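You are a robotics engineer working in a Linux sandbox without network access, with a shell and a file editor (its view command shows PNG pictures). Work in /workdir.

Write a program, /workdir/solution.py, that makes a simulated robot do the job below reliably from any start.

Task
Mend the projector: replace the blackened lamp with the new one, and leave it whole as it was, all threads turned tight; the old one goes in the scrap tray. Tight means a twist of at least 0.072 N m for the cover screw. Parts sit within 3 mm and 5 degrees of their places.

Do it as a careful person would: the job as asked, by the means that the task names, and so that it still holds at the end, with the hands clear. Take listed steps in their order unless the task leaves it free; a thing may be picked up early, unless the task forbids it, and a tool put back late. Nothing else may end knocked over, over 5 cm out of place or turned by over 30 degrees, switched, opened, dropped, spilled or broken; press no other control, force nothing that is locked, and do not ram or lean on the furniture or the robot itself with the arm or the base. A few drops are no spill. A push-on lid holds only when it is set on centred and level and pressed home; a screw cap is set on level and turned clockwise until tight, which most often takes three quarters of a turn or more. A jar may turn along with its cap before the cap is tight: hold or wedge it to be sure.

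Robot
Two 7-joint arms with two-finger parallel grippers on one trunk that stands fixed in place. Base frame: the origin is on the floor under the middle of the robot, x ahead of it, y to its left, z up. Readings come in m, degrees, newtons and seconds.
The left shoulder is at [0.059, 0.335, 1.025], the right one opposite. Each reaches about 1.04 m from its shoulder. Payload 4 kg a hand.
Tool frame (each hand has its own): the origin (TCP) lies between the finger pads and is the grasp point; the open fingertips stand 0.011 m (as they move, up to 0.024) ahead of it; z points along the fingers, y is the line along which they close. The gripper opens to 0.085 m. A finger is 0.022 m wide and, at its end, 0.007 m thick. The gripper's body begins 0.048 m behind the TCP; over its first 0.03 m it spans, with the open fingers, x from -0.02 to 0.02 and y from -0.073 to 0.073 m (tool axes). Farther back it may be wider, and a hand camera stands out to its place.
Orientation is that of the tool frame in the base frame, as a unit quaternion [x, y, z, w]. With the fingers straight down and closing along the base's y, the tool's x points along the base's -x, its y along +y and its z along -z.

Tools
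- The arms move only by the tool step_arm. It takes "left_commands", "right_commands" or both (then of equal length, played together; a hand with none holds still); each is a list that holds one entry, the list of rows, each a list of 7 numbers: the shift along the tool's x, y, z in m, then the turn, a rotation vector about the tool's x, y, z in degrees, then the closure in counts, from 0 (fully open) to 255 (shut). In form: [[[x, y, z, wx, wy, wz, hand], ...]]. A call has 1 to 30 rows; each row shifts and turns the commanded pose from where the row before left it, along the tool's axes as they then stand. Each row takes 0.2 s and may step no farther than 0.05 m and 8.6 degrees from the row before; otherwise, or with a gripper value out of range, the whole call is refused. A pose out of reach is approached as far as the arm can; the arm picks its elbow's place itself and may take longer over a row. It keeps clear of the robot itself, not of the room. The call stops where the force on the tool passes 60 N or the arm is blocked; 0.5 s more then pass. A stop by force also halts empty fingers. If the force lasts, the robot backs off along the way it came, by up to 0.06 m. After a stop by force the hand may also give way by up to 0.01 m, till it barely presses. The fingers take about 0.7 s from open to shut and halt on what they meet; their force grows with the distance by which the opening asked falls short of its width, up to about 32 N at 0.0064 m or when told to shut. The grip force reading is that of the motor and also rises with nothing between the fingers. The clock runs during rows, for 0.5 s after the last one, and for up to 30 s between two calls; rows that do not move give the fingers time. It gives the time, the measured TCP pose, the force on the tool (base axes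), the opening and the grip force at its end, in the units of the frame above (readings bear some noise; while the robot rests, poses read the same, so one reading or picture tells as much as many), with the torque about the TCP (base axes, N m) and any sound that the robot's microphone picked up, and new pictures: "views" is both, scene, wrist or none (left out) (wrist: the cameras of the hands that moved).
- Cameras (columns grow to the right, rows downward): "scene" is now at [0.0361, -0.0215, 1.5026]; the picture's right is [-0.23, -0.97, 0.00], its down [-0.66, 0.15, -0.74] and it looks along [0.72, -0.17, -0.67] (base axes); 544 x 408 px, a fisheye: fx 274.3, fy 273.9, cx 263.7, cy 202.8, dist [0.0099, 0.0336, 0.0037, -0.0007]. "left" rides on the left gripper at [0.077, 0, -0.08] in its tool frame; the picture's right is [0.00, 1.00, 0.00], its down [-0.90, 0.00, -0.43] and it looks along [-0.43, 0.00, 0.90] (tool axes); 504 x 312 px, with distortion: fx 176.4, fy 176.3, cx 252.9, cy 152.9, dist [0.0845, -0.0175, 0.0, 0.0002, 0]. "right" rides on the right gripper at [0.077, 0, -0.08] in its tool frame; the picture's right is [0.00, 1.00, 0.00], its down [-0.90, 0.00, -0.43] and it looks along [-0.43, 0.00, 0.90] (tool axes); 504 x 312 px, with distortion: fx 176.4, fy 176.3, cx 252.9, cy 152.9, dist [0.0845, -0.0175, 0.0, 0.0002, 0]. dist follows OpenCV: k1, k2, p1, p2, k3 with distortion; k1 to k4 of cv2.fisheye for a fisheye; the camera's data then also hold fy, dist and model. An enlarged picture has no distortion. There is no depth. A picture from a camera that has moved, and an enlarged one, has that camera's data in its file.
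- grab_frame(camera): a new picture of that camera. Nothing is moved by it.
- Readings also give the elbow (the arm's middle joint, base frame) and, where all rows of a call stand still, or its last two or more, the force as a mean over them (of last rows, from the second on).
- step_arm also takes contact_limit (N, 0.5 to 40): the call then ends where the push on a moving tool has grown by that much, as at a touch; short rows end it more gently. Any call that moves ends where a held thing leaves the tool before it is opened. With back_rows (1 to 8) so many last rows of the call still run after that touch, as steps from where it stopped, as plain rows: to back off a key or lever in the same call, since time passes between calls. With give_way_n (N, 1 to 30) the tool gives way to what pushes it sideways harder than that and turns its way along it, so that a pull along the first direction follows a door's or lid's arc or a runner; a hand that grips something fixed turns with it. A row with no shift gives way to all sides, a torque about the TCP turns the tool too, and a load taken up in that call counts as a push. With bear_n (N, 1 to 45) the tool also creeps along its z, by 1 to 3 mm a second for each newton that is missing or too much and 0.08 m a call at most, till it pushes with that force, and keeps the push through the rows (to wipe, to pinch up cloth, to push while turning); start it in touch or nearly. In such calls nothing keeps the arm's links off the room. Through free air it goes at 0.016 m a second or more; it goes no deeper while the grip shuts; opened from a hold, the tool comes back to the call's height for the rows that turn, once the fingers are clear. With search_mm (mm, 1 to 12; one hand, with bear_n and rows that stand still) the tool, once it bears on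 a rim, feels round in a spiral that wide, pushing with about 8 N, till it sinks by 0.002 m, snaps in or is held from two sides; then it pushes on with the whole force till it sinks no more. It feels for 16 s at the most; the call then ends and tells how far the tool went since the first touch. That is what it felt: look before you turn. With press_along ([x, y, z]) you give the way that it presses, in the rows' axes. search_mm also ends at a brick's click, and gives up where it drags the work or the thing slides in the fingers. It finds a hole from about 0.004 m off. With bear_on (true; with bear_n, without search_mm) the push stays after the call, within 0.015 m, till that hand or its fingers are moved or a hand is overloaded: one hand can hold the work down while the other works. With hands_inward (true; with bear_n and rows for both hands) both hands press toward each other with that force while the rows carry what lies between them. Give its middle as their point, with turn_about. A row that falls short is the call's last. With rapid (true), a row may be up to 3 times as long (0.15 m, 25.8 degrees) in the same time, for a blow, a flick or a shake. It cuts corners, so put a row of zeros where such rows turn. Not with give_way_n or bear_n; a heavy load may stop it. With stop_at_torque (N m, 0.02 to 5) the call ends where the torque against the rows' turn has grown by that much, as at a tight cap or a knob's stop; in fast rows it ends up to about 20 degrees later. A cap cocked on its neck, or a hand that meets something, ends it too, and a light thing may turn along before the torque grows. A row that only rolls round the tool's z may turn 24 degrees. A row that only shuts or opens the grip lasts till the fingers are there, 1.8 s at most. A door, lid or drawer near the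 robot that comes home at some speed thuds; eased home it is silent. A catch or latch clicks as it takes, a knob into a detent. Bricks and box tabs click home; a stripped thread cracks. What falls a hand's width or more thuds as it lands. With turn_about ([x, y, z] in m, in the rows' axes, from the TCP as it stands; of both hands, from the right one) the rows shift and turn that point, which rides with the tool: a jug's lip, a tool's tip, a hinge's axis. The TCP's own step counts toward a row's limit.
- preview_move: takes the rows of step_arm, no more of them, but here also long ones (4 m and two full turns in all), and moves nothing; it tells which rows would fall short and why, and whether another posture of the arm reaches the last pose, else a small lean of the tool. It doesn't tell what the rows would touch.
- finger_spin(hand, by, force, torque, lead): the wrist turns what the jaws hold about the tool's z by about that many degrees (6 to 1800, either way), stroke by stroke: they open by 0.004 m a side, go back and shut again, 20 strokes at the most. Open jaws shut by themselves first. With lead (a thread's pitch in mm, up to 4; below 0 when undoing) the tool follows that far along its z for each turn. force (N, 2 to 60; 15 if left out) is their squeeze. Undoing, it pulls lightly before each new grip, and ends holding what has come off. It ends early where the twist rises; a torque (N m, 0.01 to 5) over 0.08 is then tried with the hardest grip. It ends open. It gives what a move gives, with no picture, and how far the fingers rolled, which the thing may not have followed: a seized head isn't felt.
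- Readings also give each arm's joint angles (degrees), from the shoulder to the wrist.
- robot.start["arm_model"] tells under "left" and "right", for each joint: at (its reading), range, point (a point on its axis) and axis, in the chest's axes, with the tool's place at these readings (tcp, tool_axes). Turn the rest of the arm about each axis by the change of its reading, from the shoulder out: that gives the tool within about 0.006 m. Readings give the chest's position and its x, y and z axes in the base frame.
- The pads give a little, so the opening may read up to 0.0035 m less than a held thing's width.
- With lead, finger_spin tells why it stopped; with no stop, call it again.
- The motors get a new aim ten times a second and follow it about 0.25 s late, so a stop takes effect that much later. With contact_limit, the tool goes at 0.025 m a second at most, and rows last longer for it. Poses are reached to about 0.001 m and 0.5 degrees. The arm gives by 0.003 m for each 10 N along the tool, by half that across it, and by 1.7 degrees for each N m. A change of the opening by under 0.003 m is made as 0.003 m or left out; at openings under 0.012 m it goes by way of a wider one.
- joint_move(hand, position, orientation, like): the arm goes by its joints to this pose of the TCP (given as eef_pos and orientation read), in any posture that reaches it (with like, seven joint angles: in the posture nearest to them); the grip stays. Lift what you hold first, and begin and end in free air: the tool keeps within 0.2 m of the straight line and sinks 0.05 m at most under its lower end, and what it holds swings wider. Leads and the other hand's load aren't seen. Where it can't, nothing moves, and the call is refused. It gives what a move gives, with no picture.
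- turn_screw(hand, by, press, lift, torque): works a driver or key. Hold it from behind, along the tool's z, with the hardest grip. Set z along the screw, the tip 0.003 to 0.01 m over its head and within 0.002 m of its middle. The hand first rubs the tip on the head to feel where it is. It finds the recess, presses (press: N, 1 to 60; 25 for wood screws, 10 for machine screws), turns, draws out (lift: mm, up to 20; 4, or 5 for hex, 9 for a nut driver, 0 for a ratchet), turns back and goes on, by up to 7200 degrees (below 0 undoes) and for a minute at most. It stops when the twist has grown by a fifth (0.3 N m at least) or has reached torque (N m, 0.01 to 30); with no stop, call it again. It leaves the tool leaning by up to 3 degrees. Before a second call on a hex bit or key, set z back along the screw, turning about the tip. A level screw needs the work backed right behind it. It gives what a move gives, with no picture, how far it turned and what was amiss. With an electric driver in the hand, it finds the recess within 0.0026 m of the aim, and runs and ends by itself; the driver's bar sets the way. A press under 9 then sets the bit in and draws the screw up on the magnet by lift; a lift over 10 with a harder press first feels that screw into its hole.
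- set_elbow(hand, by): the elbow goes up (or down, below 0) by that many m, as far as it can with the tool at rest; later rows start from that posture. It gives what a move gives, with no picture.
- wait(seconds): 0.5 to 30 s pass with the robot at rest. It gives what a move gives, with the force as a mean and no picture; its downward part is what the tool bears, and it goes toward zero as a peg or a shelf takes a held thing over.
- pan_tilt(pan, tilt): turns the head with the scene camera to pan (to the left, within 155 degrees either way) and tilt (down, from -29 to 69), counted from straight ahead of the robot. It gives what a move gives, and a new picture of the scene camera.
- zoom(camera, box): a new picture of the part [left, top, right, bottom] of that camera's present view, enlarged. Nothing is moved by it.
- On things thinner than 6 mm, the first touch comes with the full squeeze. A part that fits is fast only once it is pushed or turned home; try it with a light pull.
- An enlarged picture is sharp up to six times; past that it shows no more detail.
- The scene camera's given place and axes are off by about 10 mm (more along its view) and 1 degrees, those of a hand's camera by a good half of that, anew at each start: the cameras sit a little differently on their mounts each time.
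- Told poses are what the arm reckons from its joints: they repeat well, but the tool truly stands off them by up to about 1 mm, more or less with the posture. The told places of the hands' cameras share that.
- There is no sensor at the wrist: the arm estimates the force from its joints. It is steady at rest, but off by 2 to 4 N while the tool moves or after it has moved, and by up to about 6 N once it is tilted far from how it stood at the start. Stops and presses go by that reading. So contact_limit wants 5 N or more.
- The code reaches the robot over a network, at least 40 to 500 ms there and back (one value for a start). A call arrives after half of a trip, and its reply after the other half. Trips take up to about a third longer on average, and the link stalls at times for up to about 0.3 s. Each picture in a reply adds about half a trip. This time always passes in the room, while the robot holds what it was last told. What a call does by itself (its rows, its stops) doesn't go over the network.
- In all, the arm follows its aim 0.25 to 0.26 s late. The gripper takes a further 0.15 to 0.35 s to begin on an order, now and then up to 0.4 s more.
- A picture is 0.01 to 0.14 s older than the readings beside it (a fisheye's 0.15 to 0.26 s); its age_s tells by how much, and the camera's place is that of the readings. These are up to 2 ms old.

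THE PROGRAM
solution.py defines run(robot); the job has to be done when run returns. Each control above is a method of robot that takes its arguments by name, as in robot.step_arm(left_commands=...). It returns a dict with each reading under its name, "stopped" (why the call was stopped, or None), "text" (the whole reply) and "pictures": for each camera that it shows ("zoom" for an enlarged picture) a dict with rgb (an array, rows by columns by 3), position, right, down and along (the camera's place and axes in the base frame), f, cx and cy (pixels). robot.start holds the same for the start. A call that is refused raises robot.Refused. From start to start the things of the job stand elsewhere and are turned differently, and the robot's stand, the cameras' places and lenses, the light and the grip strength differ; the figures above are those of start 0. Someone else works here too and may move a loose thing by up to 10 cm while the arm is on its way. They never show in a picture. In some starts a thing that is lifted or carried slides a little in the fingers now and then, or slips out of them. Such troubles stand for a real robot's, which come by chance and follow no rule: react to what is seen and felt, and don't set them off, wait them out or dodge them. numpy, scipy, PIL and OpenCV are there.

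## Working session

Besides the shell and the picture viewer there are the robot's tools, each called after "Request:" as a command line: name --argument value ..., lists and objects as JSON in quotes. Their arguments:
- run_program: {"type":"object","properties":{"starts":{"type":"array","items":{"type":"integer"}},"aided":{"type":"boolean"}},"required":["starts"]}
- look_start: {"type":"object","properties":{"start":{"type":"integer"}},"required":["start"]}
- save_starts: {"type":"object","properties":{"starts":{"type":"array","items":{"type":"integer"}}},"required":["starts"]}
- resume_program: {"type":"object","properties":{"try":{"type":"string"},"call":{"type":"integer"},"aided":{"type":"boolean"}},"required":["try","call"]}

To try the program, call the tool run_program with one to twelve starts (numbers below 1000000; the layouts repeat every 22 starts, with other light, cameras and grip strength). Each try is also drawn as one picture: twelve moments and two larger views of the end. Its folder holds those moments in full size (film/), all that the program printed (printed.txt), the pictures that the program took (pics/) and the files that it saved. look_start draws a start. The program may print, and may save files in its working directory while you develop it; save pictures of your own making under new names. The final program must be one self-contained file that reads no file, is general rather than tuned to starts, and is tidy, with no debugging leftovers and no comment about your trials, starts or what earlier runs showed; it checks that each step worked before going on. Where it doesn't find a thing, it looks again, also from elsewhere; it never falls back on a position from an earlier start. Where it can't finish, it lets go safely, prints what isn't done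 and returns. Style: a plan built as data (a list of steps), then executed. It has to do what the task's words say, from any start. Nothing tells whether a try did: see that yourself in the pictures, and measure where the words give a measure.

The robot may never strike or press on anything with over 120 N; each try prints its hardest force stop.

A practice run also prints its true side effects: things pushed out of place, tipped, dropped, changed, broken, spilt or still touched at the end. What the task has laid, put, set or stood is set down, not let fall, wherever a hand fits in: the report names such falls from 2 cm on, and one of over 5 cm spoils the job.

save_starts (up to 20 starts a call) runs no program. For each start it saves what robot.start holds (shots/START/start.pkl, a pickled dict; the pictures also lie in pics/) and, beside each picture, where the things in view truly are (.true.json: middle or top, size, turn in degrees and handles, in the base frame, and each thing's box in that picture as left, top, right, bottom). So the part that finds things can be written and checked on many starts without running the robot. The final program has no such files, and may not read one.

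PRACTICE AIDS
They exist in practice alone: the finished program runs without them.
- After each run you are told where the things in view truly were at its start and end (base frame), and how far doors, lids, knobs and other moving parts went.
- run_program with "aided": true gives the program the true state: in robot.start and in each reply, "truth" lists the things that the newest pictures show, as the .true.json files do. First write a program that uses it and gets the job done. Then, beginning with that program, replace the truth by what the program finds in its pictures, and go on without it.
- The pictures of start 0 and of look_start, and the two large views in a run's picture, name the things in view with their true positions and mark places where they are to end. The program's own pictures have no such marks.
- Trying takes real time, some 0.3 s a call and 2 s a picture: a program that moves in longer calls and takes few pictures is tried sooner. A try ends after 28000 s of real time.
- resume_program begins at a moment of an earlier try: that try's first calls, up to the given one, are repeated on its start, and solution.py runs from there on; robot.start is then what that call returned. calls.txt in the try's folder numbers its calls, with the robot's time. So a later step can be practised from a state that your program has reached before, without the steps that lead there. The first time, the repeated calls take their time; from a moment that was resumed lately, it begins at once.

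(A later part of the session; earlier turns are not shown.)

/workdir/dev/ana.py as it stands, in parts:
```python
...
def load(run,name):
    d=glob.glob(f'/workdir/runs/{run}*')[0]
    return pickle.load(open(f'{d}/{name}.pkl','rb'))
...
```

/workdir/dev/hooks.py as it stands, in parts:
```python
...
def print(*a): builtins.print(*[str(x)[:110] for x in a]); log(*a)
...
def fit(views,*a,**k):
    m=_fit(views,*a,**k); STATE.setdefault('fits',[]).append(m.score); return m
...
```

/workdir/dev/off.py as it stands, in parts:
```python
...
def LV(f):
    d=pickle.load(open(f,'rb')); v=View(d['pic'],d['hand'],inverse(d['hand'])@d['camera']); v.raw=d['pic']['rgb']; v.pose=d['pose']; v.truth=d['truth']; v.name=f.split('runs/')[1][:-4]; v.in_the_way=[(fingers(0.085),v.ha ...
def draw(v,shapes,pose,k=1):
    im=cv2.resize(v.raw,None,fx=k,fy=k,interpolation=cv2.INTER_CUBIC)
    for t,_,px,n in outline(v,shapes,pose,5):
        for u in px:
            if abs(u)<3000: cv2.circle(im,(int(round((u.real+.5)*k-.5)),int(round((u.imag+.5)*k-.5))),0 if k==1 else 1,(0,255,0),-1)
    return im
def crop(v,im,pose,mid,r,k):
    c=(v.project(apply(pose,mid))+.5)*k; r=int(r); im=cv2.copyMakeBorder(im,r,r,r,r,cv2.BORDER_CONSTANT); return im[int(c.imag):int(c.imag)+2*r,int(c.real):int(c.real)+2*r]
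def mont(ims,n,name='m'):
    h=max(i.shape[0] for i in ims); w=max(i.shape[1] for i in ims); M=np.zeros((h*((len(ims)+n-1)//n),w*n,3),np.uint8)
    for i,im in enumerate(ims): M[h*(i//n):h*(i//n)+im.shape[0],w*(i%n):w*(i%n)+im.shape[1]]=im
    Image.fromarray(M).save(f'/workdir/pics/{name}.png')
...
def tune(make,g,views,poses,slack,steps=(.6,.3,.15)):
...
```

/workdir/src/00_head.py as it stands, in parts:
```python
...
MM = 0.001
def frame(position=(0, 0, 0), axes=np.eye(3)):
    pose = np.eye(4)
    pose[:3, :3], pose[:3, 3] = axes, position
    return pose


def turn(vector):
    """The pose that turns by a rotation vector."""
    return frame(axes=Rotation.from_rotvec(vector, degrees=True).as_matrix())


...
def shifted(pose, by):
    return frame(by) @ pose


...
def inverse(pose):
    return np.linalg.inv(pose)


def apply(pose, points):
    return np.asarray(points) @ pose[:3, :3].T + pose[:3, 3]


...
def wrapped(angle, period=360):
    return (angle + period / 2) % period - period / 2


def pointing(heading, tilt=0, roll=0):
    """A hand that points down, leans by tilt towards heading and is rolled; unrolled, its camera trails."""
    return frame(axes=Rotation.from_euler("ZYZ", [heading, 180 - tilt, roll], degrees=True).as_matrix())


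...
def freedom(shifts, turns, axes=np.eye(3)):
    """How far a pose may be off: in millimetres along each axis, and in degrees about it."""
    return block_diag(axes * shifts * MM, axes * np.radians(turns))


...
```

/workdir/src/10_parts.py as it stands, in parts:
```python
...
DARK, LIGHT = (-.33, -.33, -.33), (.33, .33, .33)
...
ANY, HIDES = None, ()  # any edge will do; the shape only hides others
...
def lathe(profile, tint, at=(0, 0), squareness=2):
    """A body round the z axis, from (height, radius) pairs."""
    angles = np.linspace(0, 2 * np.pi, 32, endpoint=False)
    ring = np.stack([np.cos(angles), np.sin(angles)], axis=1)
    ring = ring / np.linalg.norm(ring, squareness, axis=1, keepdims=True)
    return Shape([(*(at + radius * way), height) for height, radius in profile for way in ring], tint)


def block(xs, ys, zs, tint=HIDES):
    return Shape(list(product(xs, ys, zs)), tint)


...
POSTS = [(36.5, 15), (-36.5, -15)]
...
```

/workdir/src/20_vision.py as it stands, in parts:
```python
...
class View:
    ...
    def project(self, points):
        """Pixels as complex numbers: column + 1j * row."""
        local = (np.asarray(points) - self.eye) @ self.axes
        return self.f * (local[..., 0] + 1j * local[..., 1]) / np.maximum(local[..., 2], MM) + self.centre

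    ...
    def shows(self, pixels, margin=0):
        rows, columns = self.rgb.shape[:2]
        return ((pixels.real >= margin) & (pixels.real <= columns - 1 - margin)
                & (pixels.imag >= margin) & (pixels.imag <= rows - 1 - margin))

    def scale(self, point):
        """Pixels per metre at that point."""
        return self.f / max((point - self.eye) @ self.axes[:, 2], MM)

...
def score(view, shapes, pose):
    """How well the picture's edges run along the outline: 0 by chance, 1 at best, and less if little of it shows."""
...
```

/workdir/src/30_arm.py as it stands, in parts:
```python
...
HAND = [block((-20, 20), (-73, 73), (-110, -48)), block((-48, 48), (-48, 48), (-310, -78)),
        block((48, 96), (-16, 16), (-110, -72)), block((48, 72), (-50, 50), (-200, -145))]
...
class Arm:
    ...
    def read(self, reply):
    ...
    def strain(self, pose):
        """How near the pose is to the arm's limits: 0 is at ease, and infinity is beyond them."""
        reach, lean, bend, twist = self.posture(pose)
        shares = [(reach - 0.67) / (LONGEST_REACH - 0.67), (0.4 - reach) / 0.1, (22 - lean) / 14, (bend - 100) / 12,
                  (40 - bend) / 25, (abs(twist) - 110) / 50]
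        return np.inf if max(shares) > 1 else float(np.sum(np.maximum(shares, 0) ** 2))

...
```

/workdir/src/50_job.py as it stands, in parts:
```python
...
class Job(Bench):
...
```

View /workdir/pics/m.png

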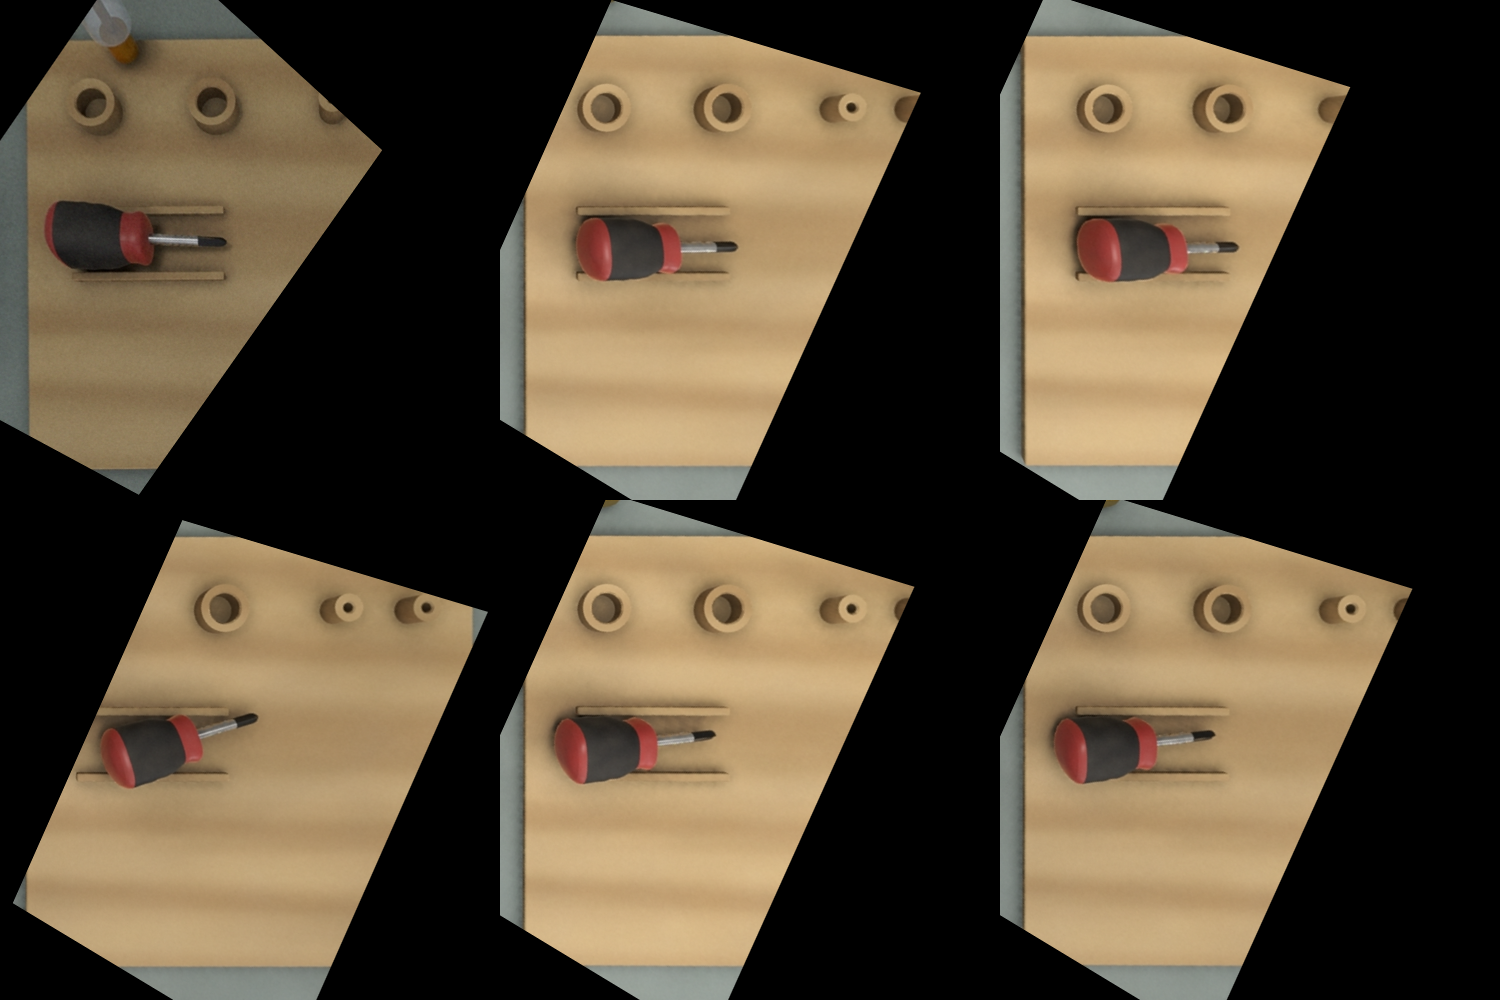

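```bash
cd /workdir && grep -E "TROUBLE|STEP" runs/050_start10/log.txt | cut -c1-220; cat > dev/b2.py <<'E'
exec(open('/workdir/dev/tour.py').read())
import json,re
job=Job(Fake)
def truth(n):
    T={}
    for f in glob.glob('/workdir/shots/%d/pics/*.true.json'%n):
        d=json.load(open(f)); d=d if isinstance(d,list) else d['things']
        for t in d:
            if 'centre' in t: T[t['name']]=t
    for f in sorted(glob.glob('/workdir/runs/0[45]*_start%d/v0[01]*.pkl'%n)):
        for k,v in pickle.load(open(f,'rb'))['truth'].items(): T.setdefault(k,v[0])
    return T
LAY={}
for n in range(22):
    T=truth(n); b=T['projector board']; c=T['lamp cover']; LAY[n]=T
    Bp=frame([*b['centre'][:2],.76])@turn(b['yaw']*Z); Cp=frame([*c['centre'][:2],.8835])@turn(c['yaw']*Z)
    holders=[apply(Bp,[x*MM,.085,0]) for x in(45,90)]; holes=[apply(Cp,[x*MM,y*MM,0]) for x,y in POSTS]
    def cost(arm,p,lean,rise):
        o=[]
        for h in range(0,360,15):
            H=pointing(h,lean,180); H=shifted(H,p-0.024*H[:3,2]); 
            if (arm.side*apply(H,[s.box for s in HAND])[...,1]).min()<-.26: continue
            o.append(arm.strain(H)+arm.strain(shifted(H,rise*Z)))
        return min(o+[np.inf])
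    res=[]
    for arm in job.arms:
        ok=[l for l in range(0,50,5) if max([cost(arm,p,l,.04) for p in holders+holes])<2]
        res.append(arm.name+str(ok))
    lamp=apply(inverse(Bp),T['lamp']['centre'])[:2]*1000
    drv=apply(inverse(Bp),T['stubby screwdriver']['centre'])[:2]*1000
    print(n,holders[0][:2].round(2),holders[1][:2].round(2),'lamp',lamp.round(),'drv',drv.round(),round(wrapped(T['stubby screwdriver']['yaw']-b['yaw'])),*res)
pickle.dump(LAY,open('/workdir/dev/lay.pkl','wb'))
E
python3 dev/b2.py
```

```text
    0 c0 STEP 0 set up the hand cameras real 0
   13 c9 STEP 1 find the projector, the scrap tray, the screwdriver and the new lamp real 13
  136 c81 STEP 2 slide the projector within reach real 229
  136 c81 STEP 4 break the cover screws loose real 229
  176 c106 TROUBLE the screwdriver slipped out of the fingers ['drive_screws', 'drive', 'turn_joints', 'joint_move', 'read']
  179 c108 STEP 4 break the cover screws loose real 262
  432 c261 TROUBLE the screwdriver slipped out of the fingers ['drive_screws', 'drive', 'turn_joints', 'play', 'read']
  438 c265 STEP 4 break the cover screws loose real 547
  594 c358 STEP 5 undo the first screw real 700
  720 c412 STEP 6 undo the second screw real 850
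0 [ 0.76 -0.29] [ 0.77 -0.33] lamp [-75. 120.] drv [-60.   4.] 0 left[] right[0, 5, 10, 15, 20, 25, 30, 35, 40, 45]
1 [0.88 0.3 ] [0.91 0.26] lamp [-102.  123.] drv [-60.   5.] 0 left[25, 30, 35, 40, 45] right[]
2 [ 0.74 -0.21] [ 0.74 -0.26] lamp [-117.  194.] drv [-60.   5.] 0 left[] right[5, 10, 15, 20, 25, 30, 35, 40, 45]
3 [ 0.81 -0.31] [ 0.8  -0.36] lamp [-85. 117.] drv [-60.   5.] 0 left[] right[5, 10, 15, 20, 25, 30, 35, 40, 45]
4 [ 0.81 -0.3 ] [ 0.82 -0.34] lamp [-112.  109.] drv [-61.   4.] 0 left[] right[10, 15, 20, 25, 30, 35, 40, 45]
5 [ 0.78 -0.3 ] [ 0.78 -0.34] lamp [-54. 103.] drv [-60.   5.] 0 left[] right[5, 10, 15, 20, 25, 30, 35, 40, 45]
6 [ 0.77 -0.21] [ 0.77 -0.25] lamp [-107.   56.] drv [-61.   5.] 0 left[45] right[15, 20, 25, 30, 35, 40, 45]
7 [ 0.77 -0.29] [ 0.77 -0.34] lamp [-81. 122.] drv [-60.   5.] 0 left[] right[0, 5, 10, 15, 20, 25, 30, 35, 40, 45]
8 [ 0.74 -0.28] [ 0.74 -0.32] lamp [-68.  69.] drv [-60.   5.] 0 left[] right[0, 5, 10, 15, 20, 25, 30, 35, 40, 45]
9 [ 0.75 -0.2 ] [ 0.75 -0.24] lamp [-100.  143.] drv [-60.   5.] 0 left[45] right[0, 5, 10, 15, 20, 25, 30, 35, 40, 45]
10 [0.89 0.32] [0.93 0.3 ] lamp [-88. 179.] drv [-61.   5.] 0 left[30, 35, 40, 45] right[]
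11 [ 0.75 -0.25] [ 0.75 -0.3 ] lamp [-56.  92.] drv [-60.   5.] 0 left[] right[10, 15, 20, 25, 30, 35, 40, 45]
12 [ 0.77 -0.31] [ 0.77 -0.35] lamp [-115.   78.] drv [-60.   5.] 0 left[] right[0, 5, 10, 15, 20, 25, 30, 35, 40, 45]
13 [ 0.74 -0.2 ] [ 0.74 -0.24] lamp [-109.  -55.] drv [-60.   5.] 0 left[40, 45] right[20, 25, 30, 35, 40, 45]
14 [ 0.81 -0.32] [ 0.81 -0.36] lamp [-90.  84.] drv [-60.   5.] 0 left[] right[5, 10, 15, 20, 25, 30, 35, 40, 45]
15 [ 0.75 -0.26] [ 0.75 -0.31] lamp [-75. 117.] drv [-60.   6.] 0 left[] right[0, 5, 10, 15, 20, 25, 30, 35, 40, 45]
16 [0.9  0.31] [0.93 0.28] lamp [-113.  -74.] drv [-61.   5.] 0 left[30, 35, 40, 45] right[]
17 [ 0.77 -0.31] [ 0.77 -0.35] lamp [-103.   55.] drv [-60.   4.] 0 left[] right[0, 5, 10, 15, 20, 25, 30, 35, 40, 45]
18 [ 0.76 -0.21] [ 0.76 -0.26] lamp [-130.  173.] drv [-60.   5.] 0 left[] right[5, 10, 15, 20, 25, 30, 35, 40, 45]
19 [ 0.75 -0.3 ] [ 0.75 -0.34] lamp [-69. 159.] drv [-60.   5.] 0 left[] right[0, 5, 10, 15, 20, 25, 30, 35, 40, 45]
20 [ 0.74 -0.43] [ 0.74 -0.47] lamp [-75. 170.] drv [-60.   6.] 0 left[] right[5, 10, 15, 20, 25, 30, 35, 40, 45]
21 [ 0.75 -0.19] [ 0.75 -0.24] lamp [-77.  59.] drv [-60.   5.] 0 left[40, 45] right[15, 20, 25, 30, 35, 40, 45]
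```

```bash
cd /workdir && cat > dev/b3.py <<'E'
exec(open('/workdir/dev/off.py').read())
ims=[]
for f in sorted(glob.glob('/workdir/runs/049_*/v*_projector.pkl')+glob.glob('/workdir/runs/047_start0/v*.pkl')+glob.glob('/workdir/runs/049_*/v*_slots.pkl')):
    v=LV(f)
    for t in v.truth.get('cover screw',[]):
        p=np.array(t['centre']); sc=v.scale(p)/1000
        if t['tilt']>40 and sc>3.2 and v.shows(v.project(p),30):
            c=v.project(p); r=int(9*sc); im=cv2.getRectSubPix(v.raw,(2*r,2*r),(float(c.real),float(c.imag)))
            ims.append((sc,cv2.resize(im,(300,300),interpolation=cv2.INTER_CUBIC),v.name,t))
ims.sort(key=lambda a:-a[0]); seen=set(); out=[]
for sc,im,n,t in ims:
    k=(n.split('/')[0],round(sc/3))
    if k in seen: continue
    seen.add(k); out.append(im); print(n,round(sc,1),t['tilt'],t['foot_top_z'],t['size'])
v=LV('/workdir/runs/050_start0/v017_slots.pkl'); out=out[:7]+[cv2.resize(v.raw[:,96:408],(300,300))]
mont(out,4)
E
python3 dev/b3.py; sed -n '/c98 /,/c112 /p' runs/050_start10/log.txt | cut -c1-200; grep -B12 "c261 TROUBLE" runs/050_start10/log.txt | cut -c1-200
```

```text
049_start17/v137_slots 7.3 91 [0.88, 0.889] [0.009, 0.009, 0.01]
047_start0/v067_grip 3.5 68 [0.885, 0.899] [0.009, 0.009, 0.01]
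  396 c235   plan projector cost 1.2 left [0.5498 0.3993 0.9348] tilt 10 posture [  0.502  26.063  51.5   -46.457]
  402 c239   examine left projector v050 score 0.98 [0.5647 0.3847 0.8065] d 0.23 err [-0.2 -1.  -0.7] yaw -45.2/-45.0 tilt 0.0/0
  402 c240   slots 0 v051 score 0.83 bearing 76.9 off [-0.6  0.2] true [77.0] [(-13.0, 0, 0.887, [-0.1, 1.7])]
  402 c240   plan projector cost 1.2 left [0.4855 0.4424 0.9344] tilt 10 posture [  0.467  21.609  52.152 -72.335]
  407 c244   examine left projector v052 score 0.99 [0.5647 0.3849 0.8067] d 0.23 err [-0.2 -0.9 -0.5] yaw -45.2/-45.0 tilt 0.0/0
  407 c245   slots 1 v053 score 0.87 bearing 66.3 off [ 0.2 -0.4] true [66.0] [(-24.0, 0, 0.887, [0.7, 0.7])]
  407 c245   plan screwdriver cost 1.1 left [0.7366 0.3432 0.7778] tilt 20 posture [  0.601  56.125  40.429 -60.769]
  413 c249   examine left screwdriver v054 score 0.69 [0.8008 0.2978 0.7558] d 0.22 err [ 0.1 -0.5 -0.1] yaw 145.5/-38.0 tilt 83.5/0
  428 c259   taken screwdriver w 0.0357 g 32.1 j [-14.6, 50.0, -15.5, 68.7, -1.5, 47.2, 41.7]
  428 c260   grip screwdriver v055 sc 0.87 moved [-0.1  2.8 -0.1] turn [-0.2  0.2  2.2] w 0.0357 new err [-0.7 -0.9 -0.6] yaw 143.3/-36.0 tilt 83.7/2
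  428 c260   swing left 1 radial 8 gate 1 merit 46 entry 63 start 39 angle 59 w 0.0357 tilt 64
  432 c261     left 10 {} [0.7359, 0.3417, 0.9693] F [0.3, -1.4, -0.9] T -0.02 w 0.0 g 25.9 j [-14, 44, -16, 60, -2, 61, 40] stopped in row 6 (left hand): the held thing left the tool; the comman 
  432 c261 TROUBLE the screwdriver slipped out of the fingers ['drive_screws', 'drive', 'turn_joints', 'play', 'read']
```

View /workdir/pics/m.png

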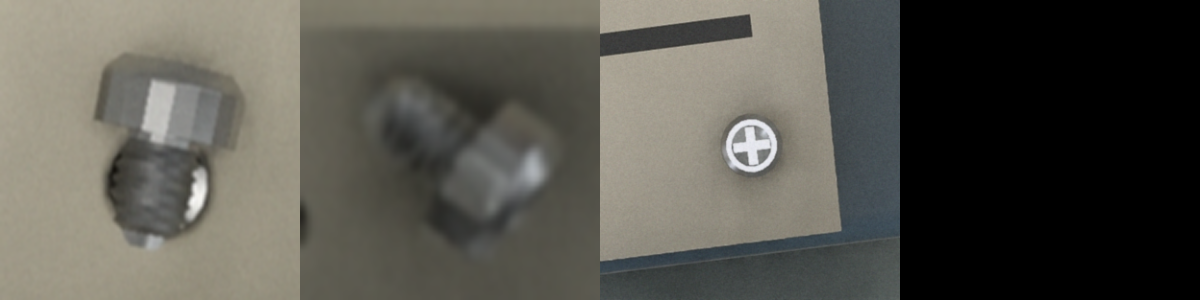

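```bash
cd /workdir && ls runs/050_start0/pics | head -12; ls runs/050_start0/pics | wc -l; ls dev | tr '\n' ' '; cat > dev/b4.py <<'E'
exec(open('/workdir/dev/off.py').read())
def make(g):
    x0,x1,x2,x3,y,R,r,Rs,rs,h=g
    return [s for x,a,b in((x0,R,r),(x1,R,r),(x2,Rs,rs),(x3,Rs,rs)) for s in(lathe([(0,a),(h,a)],ANY,(x,y)),lathe([(h,b)],DARK,(x,y)))]+[block((-135,135),(-130,130),[0],ANY)]
g=[-87,-17,45,90,85,14,8.5,8,2.7,12]
views=[];poses=[]
for f in sorted(glob.glob('/workdir/runs/0[45]*/v*_screwdriver.pkl')+glob.glob('/workdir/runs/0[45]*/v*_newlamp.pkl')+glob.glob('/workdir/runs/0[45]*/v*_cover.pkl')+glob.glob('/workdir/runs/0[45]*/v*_heatshield.pkl')):
    v=LV(f); b=v.truth.get('projector board')
    if not b: continue
    Bp=frame([*b[0]['centre'][:2],0.748])@turn(b[0]['yaw']*Z)
    px=v.project(apply(Bp,MM*np.array([[-17,85,12],[45,85,12],[90,85,12]])))
    if v.shows(px,14).all() and v.scale(apply(Bp,[.045,.085,0]))>1200:
        m=fit([v],make(g),Bp,freedom((3,3,1),(0,0,1)))
        if m.score>.5: views.append(v); poses.append(m.pose)
print(len(views)); k=np.argsort([-v.scale(apply(P,[.045,.085,0])) for v,P in zip(views,poses)])[:14]; views=[views[i] for i in k]; poses=[poses[i] for i in k]
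g,poses=tune(make,g,views,poses,freedom((3,3,1),(0,0,1)),(1,.4,.15)); print(g)
print([round(score(v,make(g),P),2) for v,P in zip(views,poses)])
mont([crop(v,draw(v,make(g),P,3),P,[.045,.085,.012],250,3)[100:400] for v,P in zip(views[:6],poses)],3)
E
python3 dev/b4.py
```

```text
000_left.json
000_left.png
000_right.json
000_right.png
000_scene.json
000_scene.png
003_zoom.json
003_zoom.png
004_zoom.json
004_zoom.png
006_zoom.json
006_zoom.png
190
ana.py b1.py b2.py b3.py ba.py base.py cal0.npy cal028.pkl e1.py e10.py e11.py e12.py e13.py e14.py e15.py e16.py e17.py e18.py e19.py e2.py e20.py e21.py e3.py e4.py e5.py e6.py e7.py e8.py e9.py ed.py fing.npz fing.py g1.py g2.py h1.py h2.py h3.py hd.py hd2.py hd3.py hooks.py kin.py lay.pkl mod.py off.py s1.py t1.py t2.py t3.py t4.py t5.py td.py tour.py w1.py w2.py x1.py x2.py x3.py x4.py x5.py x6.py x7.py x8.py x9.py y1.py y2.py y3.py z1.py z2.py z3.py z4.py z5.py z6.py z8.py 12
[-87.4  -18.    49.65  94.65  84.85  13.75   8.9    6.75   2.55  10.6 ]
[0.83, 0.74, 0.76, 0.82, 0.78, 0.74, 0.75, 0.8, 0.78, 0.76, 0.72, 0.72]
```

View /workdir/pics/m.png

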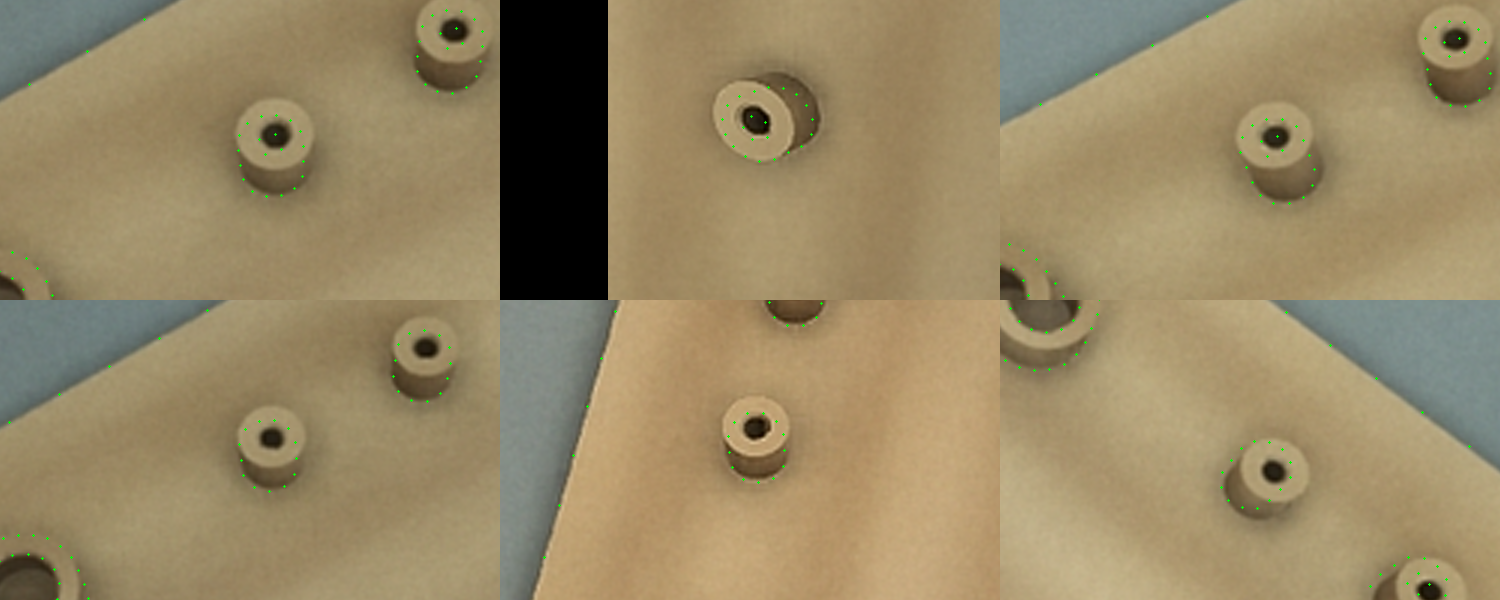

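```bash
cd /workdir && ls && wc -l src/* && cat src/00_head* src/10_parts*
```

```text
__pycache__
big.py
build.sh
dev
last.sh
lay.py
lay2.py
lg.sh
mk.sh
mont.py
pics
resume.sh
runs
shots
smoke.sh
solution.py
src
src_old
src_old2
src_old3
src_old_044
src_old_048
start0
  115 src/00_head.py
  165 src/10_parts.py
  217 src/20_vision.py
  368 src/30_arm.py
  417 src/40_bench.py
  378 src/50_job.py
   59 src/60_plan.py
 1719 total
"""Replace the projector's blackened lamp with the new one.

The head camera finds the parts and the hand cameras measure them, both by matching known outlines.  The stubby
screwdriver breaks the cover screws loose and gives them their last, tight turn; the fingers spin them out and in.
While they are loose, the screws ride in the holes of the cover.

Lengths are in metres and angles in degrees.  A pose is a 4 x 4 matrix, in the base frame unless said otherwise.
"""
from collections import namedtuple
from functools import lru_cache
from itertools import product, takewhile

import cv2
import numpy as np
from scipy.linalg import block_diag
from scipy.ndimage import map_coordinates
from scipy.spatial import ConvexHull
from scipy.spatial.transform import Rotation


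class Trouble(Exception):
    """A step did not work."""


# ---------------------------------------------------------------------------------------------------- geometry

X, Y, Z = np.eye(3)
MM = 0.001


def frame(position=(0, 0, 0), axes=np.eye(3)):
    pose = np.eye(4)
    pose[:3, :3], pose[:3, 3] = axes, position
    return pose


def turn(vector):
    """The pose that turns by a rotation vector."""
    return frame(axes=Rotation.from_rotvec(vector, degrees=True).as_matrix())


def turn_of(pose):
    return Rotation.from_matrix(pose[:3, :3]).as_rotvec(degrees=True)


def turned_about(pose, point, vector):
    return frame(point) @ turn(vector) @ frame(-np.asarray(point)) @ pose


def shifted(pose, by):
    return frame(by) @ pose


def at_least(pose, height):
    return shifted(pose, max(height - pose[2, 3], 0) * Z)


def inverse(pose):
    return np.linalg.inv(pose)


def apply(pose, points):
    return np.asarray(points) @ pose[:3, :3].T + pose[:3, 3]


def unit(vector):
    return vector / (np.linalg.norm(vector, axis=-1, keepdims=True) + 1e-12)


def distance(a, b):
    return float(np.linalg.norm(np.subtract(a, b)))


def level_distance(a, b):
    return np.linalg.norm(np.subtract(a, b)[..., :2], axis=-1)


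def angle_between(a, b):
    return np.degrees(np.arccos(np.clip(np.sum(unit(a) * unit(b), axis=-1), -1, 1)))


def swing_between(a, b):
    """The least rotation vector that takes direction a to direction b."""
    return unit(np.cross(a, b)) * angle_between(a, b)


def bearing(vector):
    return np.degrees(np.arctan2(vector[1], vector[0]))


def wrapped(angle, period=360):
    return (angle + period / 2) % period - period / 2


def pointing(heading, tilt=0, roll=0):
    """A hand that points down, leans by tilt towards heading and is rolled; unrolled, its camera trails."""
    return frame(axes=Rotation.from_euler("ZYZ", [heading, 180 - tilt, roll], degrees=True).as_matrix())


def gap_between(a, b):
    """How far apart two boxes are at least; each is given by its eight corners."""
    sides_a, sides_b = unit(a[[1, 2, 4]] - a[0]), unit(b[[1, 2, 4]] - b[0])
    axes = np.vstack([sides_a, sides_b, unit(np.cross(sides_a[:, None], sides_b).reshape(9, 3))])
    a, b = a @ axes.T, b @ axes.T
    return np.maximum(a.min(axis=0) - b.max(axis=0), b.min(axis=0) - a.max(axis=0)).max()


def freedom(shifts, turns, axes=np.eye(3)):
    """How far a pose may be off: in millimetres along each axis, and in degrees about it."""
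    return block_diag(axes * shifts * MM, axes * np.radians(turns))


def is_near(pose, other, within, degrees):
    error = inverse(pose) @ other
    return np.linalg.norm(error[:3, 3]) < within and np.linalg.norm(turn_of(error)) < degrees


# ---------------------------------------------------------------------------------------------------- the parts

# A tint is a mix of red, green and blue that is higher on a shape than round it.
DARK, LIGHT = (-.33, -.33, -.33), (.33, .33, .33)
RED, AMBER, BLUE, STEEL = (.8, -1, 0), (.4, 0, -.9), (-1, -.4, 1.2), (1.3, 0, -1)
ANY, HIDES = None, ()  # any edge will do; the shape only hides others


class Shape:
    """A convex body or patch, or a single edge with the tint on its right.  Its points are given in millimetres."""

    def __init__(self, points, tint):
        self.points, self.tint = MM * np.array(points, float), tint
        self.box = np.array(list(product(*zip(self.points.min(axis=0), self.points.max(axis=0)))))
        self.solid = np.linalg.matrix_rank(self.points - self.points[0], 1e-6) == 3
        if self.solid:
            self.faces = np.unique(ConvexHull(self.points).equations.round(7), axis=0) + [0, 0, 0, 0.1 * MM]

    def hides(self, eye, points):
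        if not self.solid:
            return np.zeros(len(points), bool)
        start, end = self.faces @ np.append(eye, 1), points @ self.faces[:, :3].T + self.faces[:, 3]
        crossing = start / (start - end + 1e-15)
        enters = np.where(start > 0, np.where(end < 0, crossing, 1), 0).max(axis=1)
        return enters < np.where((start <= 0) & (end > 0), crossing, 1).min(axis=1)


def in_sight(eye, points, in_the_way):
    """Which of the points can be seen past the (shapes, pose) pairs."""
    seen = np.ones(len(points), bool)
    for shapes, pose in in_the_way:
        back = inverse(pose)
        local_eye, local_points = apply(back, eye), apply(back, points)
        for shape in shapes:
            seen &= ~shape.hides(local_eye, local_points)
    return seen


def lathe(profile, tint, at=(0, 0), squareness=2):
    """A body round the z axis, from (height, radius) pairs."""
    angles = np.linspace(0, 2 * np.pi, 32, endpoint=False)
    ring = np.stack([np.cos(angles), np.sin(angles)], axis=1)
    ring = ring / np.linalg.norm(ring, squareness, axis=1, keepdims=True)
    return Shape([(*(at + radius * way), height) for height, radius in profile for way in ring], tint)


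def block(xs, ys, zs, tint=HIDES):
    return Shape(list(product(xs, ys, zs)), tint)


def finger_edges(*edges):
    return [Shape(ends, DARK) for a, b in edges for ends in ([a, b], np.multiply([b, a], [1, -1, 1]))]


def middle_of(shapes):
    corners = np.vstack([shape.box for shape in shapes])
    return (corners.min(axis=0) + corners.max(axis=0)) / 2


# The open fingers as their own camera sees them, in the tool frame.
FINGER_RIMS = finger_edges(
    [(9.56, -49.3, 9.38), (9.56, -43.7, 9.38)], [(6, -42.5, 11), (-5, -42.5, 11)],
    [(-10.91, -42.5, 3), (-10.91, -42.5, -24)], [(-10.91, -43.5, -26.25), (-10.91, -46, -26.25)],
    [(7, -55.77, -22), (7, -55.77, -11)], [(7, -68.44, -33.77), (7, -62.34, -31.56)])
FINGER_SEAMS = finger_edges(
    [(10.91, -43.95, -23), (10.91, -43.95, 4)], [(10.91, -48.9, -26.36), (10.91, -45.1, -26.36)],
    [(10.91, -49.05, -8), (10.91, -49.05, -24)])

# The projector and all that sits in it share one frame: on the deck, under the middle of the lamp; the lens is to -x.
DECK_HEIGHT, COVER_SKIRT, COVER_TOP, HEAD_HEIGHT = 0.0672, 0.0047, 0.0763, 0.0035
POSTS = [(36.5, 15), (-36.5, -15)]
GATE = block((-73, -66), (-52, 52), (-5, 73))
PROJECTOR = [
    block((-136, 58), (-58, 58), (-57, -5), BLUE), block((-132, -73), (-30, 30), (-5, 59), BLUE), GATE,
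    block((-179, -132), (-19, 19), (15, 53), DARK), lathe([(0, 15.1), (12.9, 15.1)], HIDES),
    *[lathe([(0, 4.5), (72, 4.5)], HIDES, at) for at in POSTS]]
DECK = [
    block((-45.4, 45.4), (-23, 23), [0], STEEL), lathe([(12.9, 15.1)], ANY), lathe([(12.9, 8.4)], DARK),
    *[lathe([(72, 4.5)], ANY, at) for at in POSTS], *[shape for shape in PROJECTOR if shape.tint is HIDES]]
COVER = [
    block((-49.9, 49.9), (-27, 27), (-4.7, 76.3), ANY),
    *[block((x - 1.48, x + 1.48), (-16.9, 16.9), [76.3], DARK) for x in 7.755 * np.arange(-2.5, 3)],
    *[block((-33.6, 33.6), [y], (z - 1.6, z + 1.6), DARK) for y in (-27, 27) for z in 42.2 + 8 * np.arange(-2, 3)]]
SHIELD = [lathe([(0, 19.5), (17.5, 19.5)], DARK), lathe([(17.5, 19.5), (44.6, 19.5)], ANY),
          lathe([(44.6, 19.5), (65.7, 19.5), (66, 18.3)], DARK)]
LAMP_ENDS = [lathe([(0, 6.2), (0.6, 7.75), (16.1, 7.75)], AMBER),
             lathe([(48.9, 12.35), (52.7, 12.35), (55.5, 9.2), (57, 3)], ANY)]
BULB = [(16.1, 9.7), (19.1, 12.35), (48.9, 12.35)]
QUADRANTS = list(product((-1, 1), (-1, 1)))
TRAY = [Shape([(sx * x, sy * y, z) for x, y in ((70, 45), (65, 50)) for sx, sy in QUADRANTS for z in (0, 25)], RED)]
LEAFLET = [block((-150, 150), (-210, 210), (-5, 0), LIGHT)]

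# The screwdriver, from its tip along z, and the four lands between the slots in a screw's head.
DRIVER = [
    lathe([(0, 1), (1.5, 2.2), (3.4, 2.9), (15.4, 2.9)], DARK), lathe([(15.4, 2.8), (42.5, 2.8)], HIDES),
    lathe([(42.5, 7), (43.8, 12.3), (45.5, 13.7), (54, 12.6)], RED, squareness=2.4),
    lathe([(54, 12.6), (63.3, 16.7), (77.9, 17.4), (88.9, 16.3)], DARK, squareness=2.4),
    lathe([(88.9, 16.3), (90, 14.6), (92.9, 8.8), (95.4, 1)], RED, squareness=2.4)]
LAND = [(.65, .65), (2.75, .65), (2.4, 1.5), (2, 2), (1.5, 2.4), (.65, 2.75)]
CROSS = [Shape([(sx * x, sy * y, 0) for x, y in LAND], ANY) for sx, sy in QUADRANTS]

# How a thing can rest: its pose over the table, and the turns about the vertical that make it look different.
Stance = namedtuple("Stance", "pose turns")
# How it is gripped: its width, the fingers' opening beforehand and the least gap that they need, the height on its
# axis where the pads go, the fingertips' least distance from what it rests on and, for when it lies, the directions
# of the hand's camera from its axis and the hand's leans, best first.
Hold = namedtuple("Hold", "width opening least_gap height floor_gap headings leans")
LYING_LEANS = (45, 40, 50, 35, 30, 25, 20, 10, 0)
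BY_BULB = Hold(0.0247, 0.0407, 0.003, 0.036, 0.003, (180, 0), LYING_LEANS)
BY_BASE = Hold(0.0155, 0.0235, -0.008, 0.006, 0.003, (0,), (50, 45))
BY_SLEEVE = Hold(0.039, 0.055, 0.003, 0.056, 0.003, (180, 0), LYING_LEANS)
BY_SIDES = Hold(0.054, 0.07, 0.003, 0.054, 0.003, (), ())
BY_HANDLE = Hold(0.035, 0.051, 0.003, 0.0735, 0.007, (180,), (25, 20, 30, 15, 10, 5))
BY_HANDLE_ANYHOW = BY_HANDLE._replace(headings=(180, 0), leans=(0, 10, 20, 30, 40))


def resting(height, turns, pitch=0):
    return Stance(frame(height * Z) @ turn(pitch * Y), turns)


class Part:
    def __init__(self, name, shapes, stances, *holds):
        self.name, self.shapes, self.stances, self.holds = name, shapes, stances, holds
        self.middle = middle_of(shapes)
        self.radius = max(np.linalg.norm(shape.points - self.middle, axis=1).max() for shape in shapes)
        self.pose = None  # while it is not known, or the part is in a hand
        self.origin = None  # where it was last picked up
        self.lost_at = None  # where the hand was when it last let go
        self.give = 4 if self.radius > 0.1 else 1.5  # millimetres that a match may raise or lower it

    @property
    def centre(self):
        return apply(self.pose, self.middle)

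    def places(self, spots, stance, yaws):
        """Its poses when it rests in that stance with its middle over one of the spots."""
        centred = shifted(stance.pose, -apply(stance.pose, self.middle) * [1, 1, 0])
        return [frame(spot) @ turn(yaw * Z) @ centred for spot in spots for yaw in yaws]

    def poses_at(self, spot):
        """The ways in which it can look when it rests on a spot of the table."""
        return [pose for stance in self.stances for pose in self.places([spot], stance, stance.turns)]

    def is_round(self, pose):
        return is_upright(pose) and len(self.stances[0].turns) == 1

    def slack(self, pose):
        """How far a match may shift and turn it while it rests."""
        return freedom((10, 10, self.give), (0, 0, 0 if self.is_round(pose) else 5))

    def boxes(self, pose):
        return [apply(pose, shape.box) for shape in self.shapes if shape.solid]

    def share_in_sight(self, pose, eye, in_the_way):
        return in_sight(eye, np.vstack(self.boxes(pose)), in_the_way).mean()


def yaw_of(pose):
    return bearing(pose[:3, 1]) - 90


def is_upright(pose):
    return pose[2, 2] > 0.95
```

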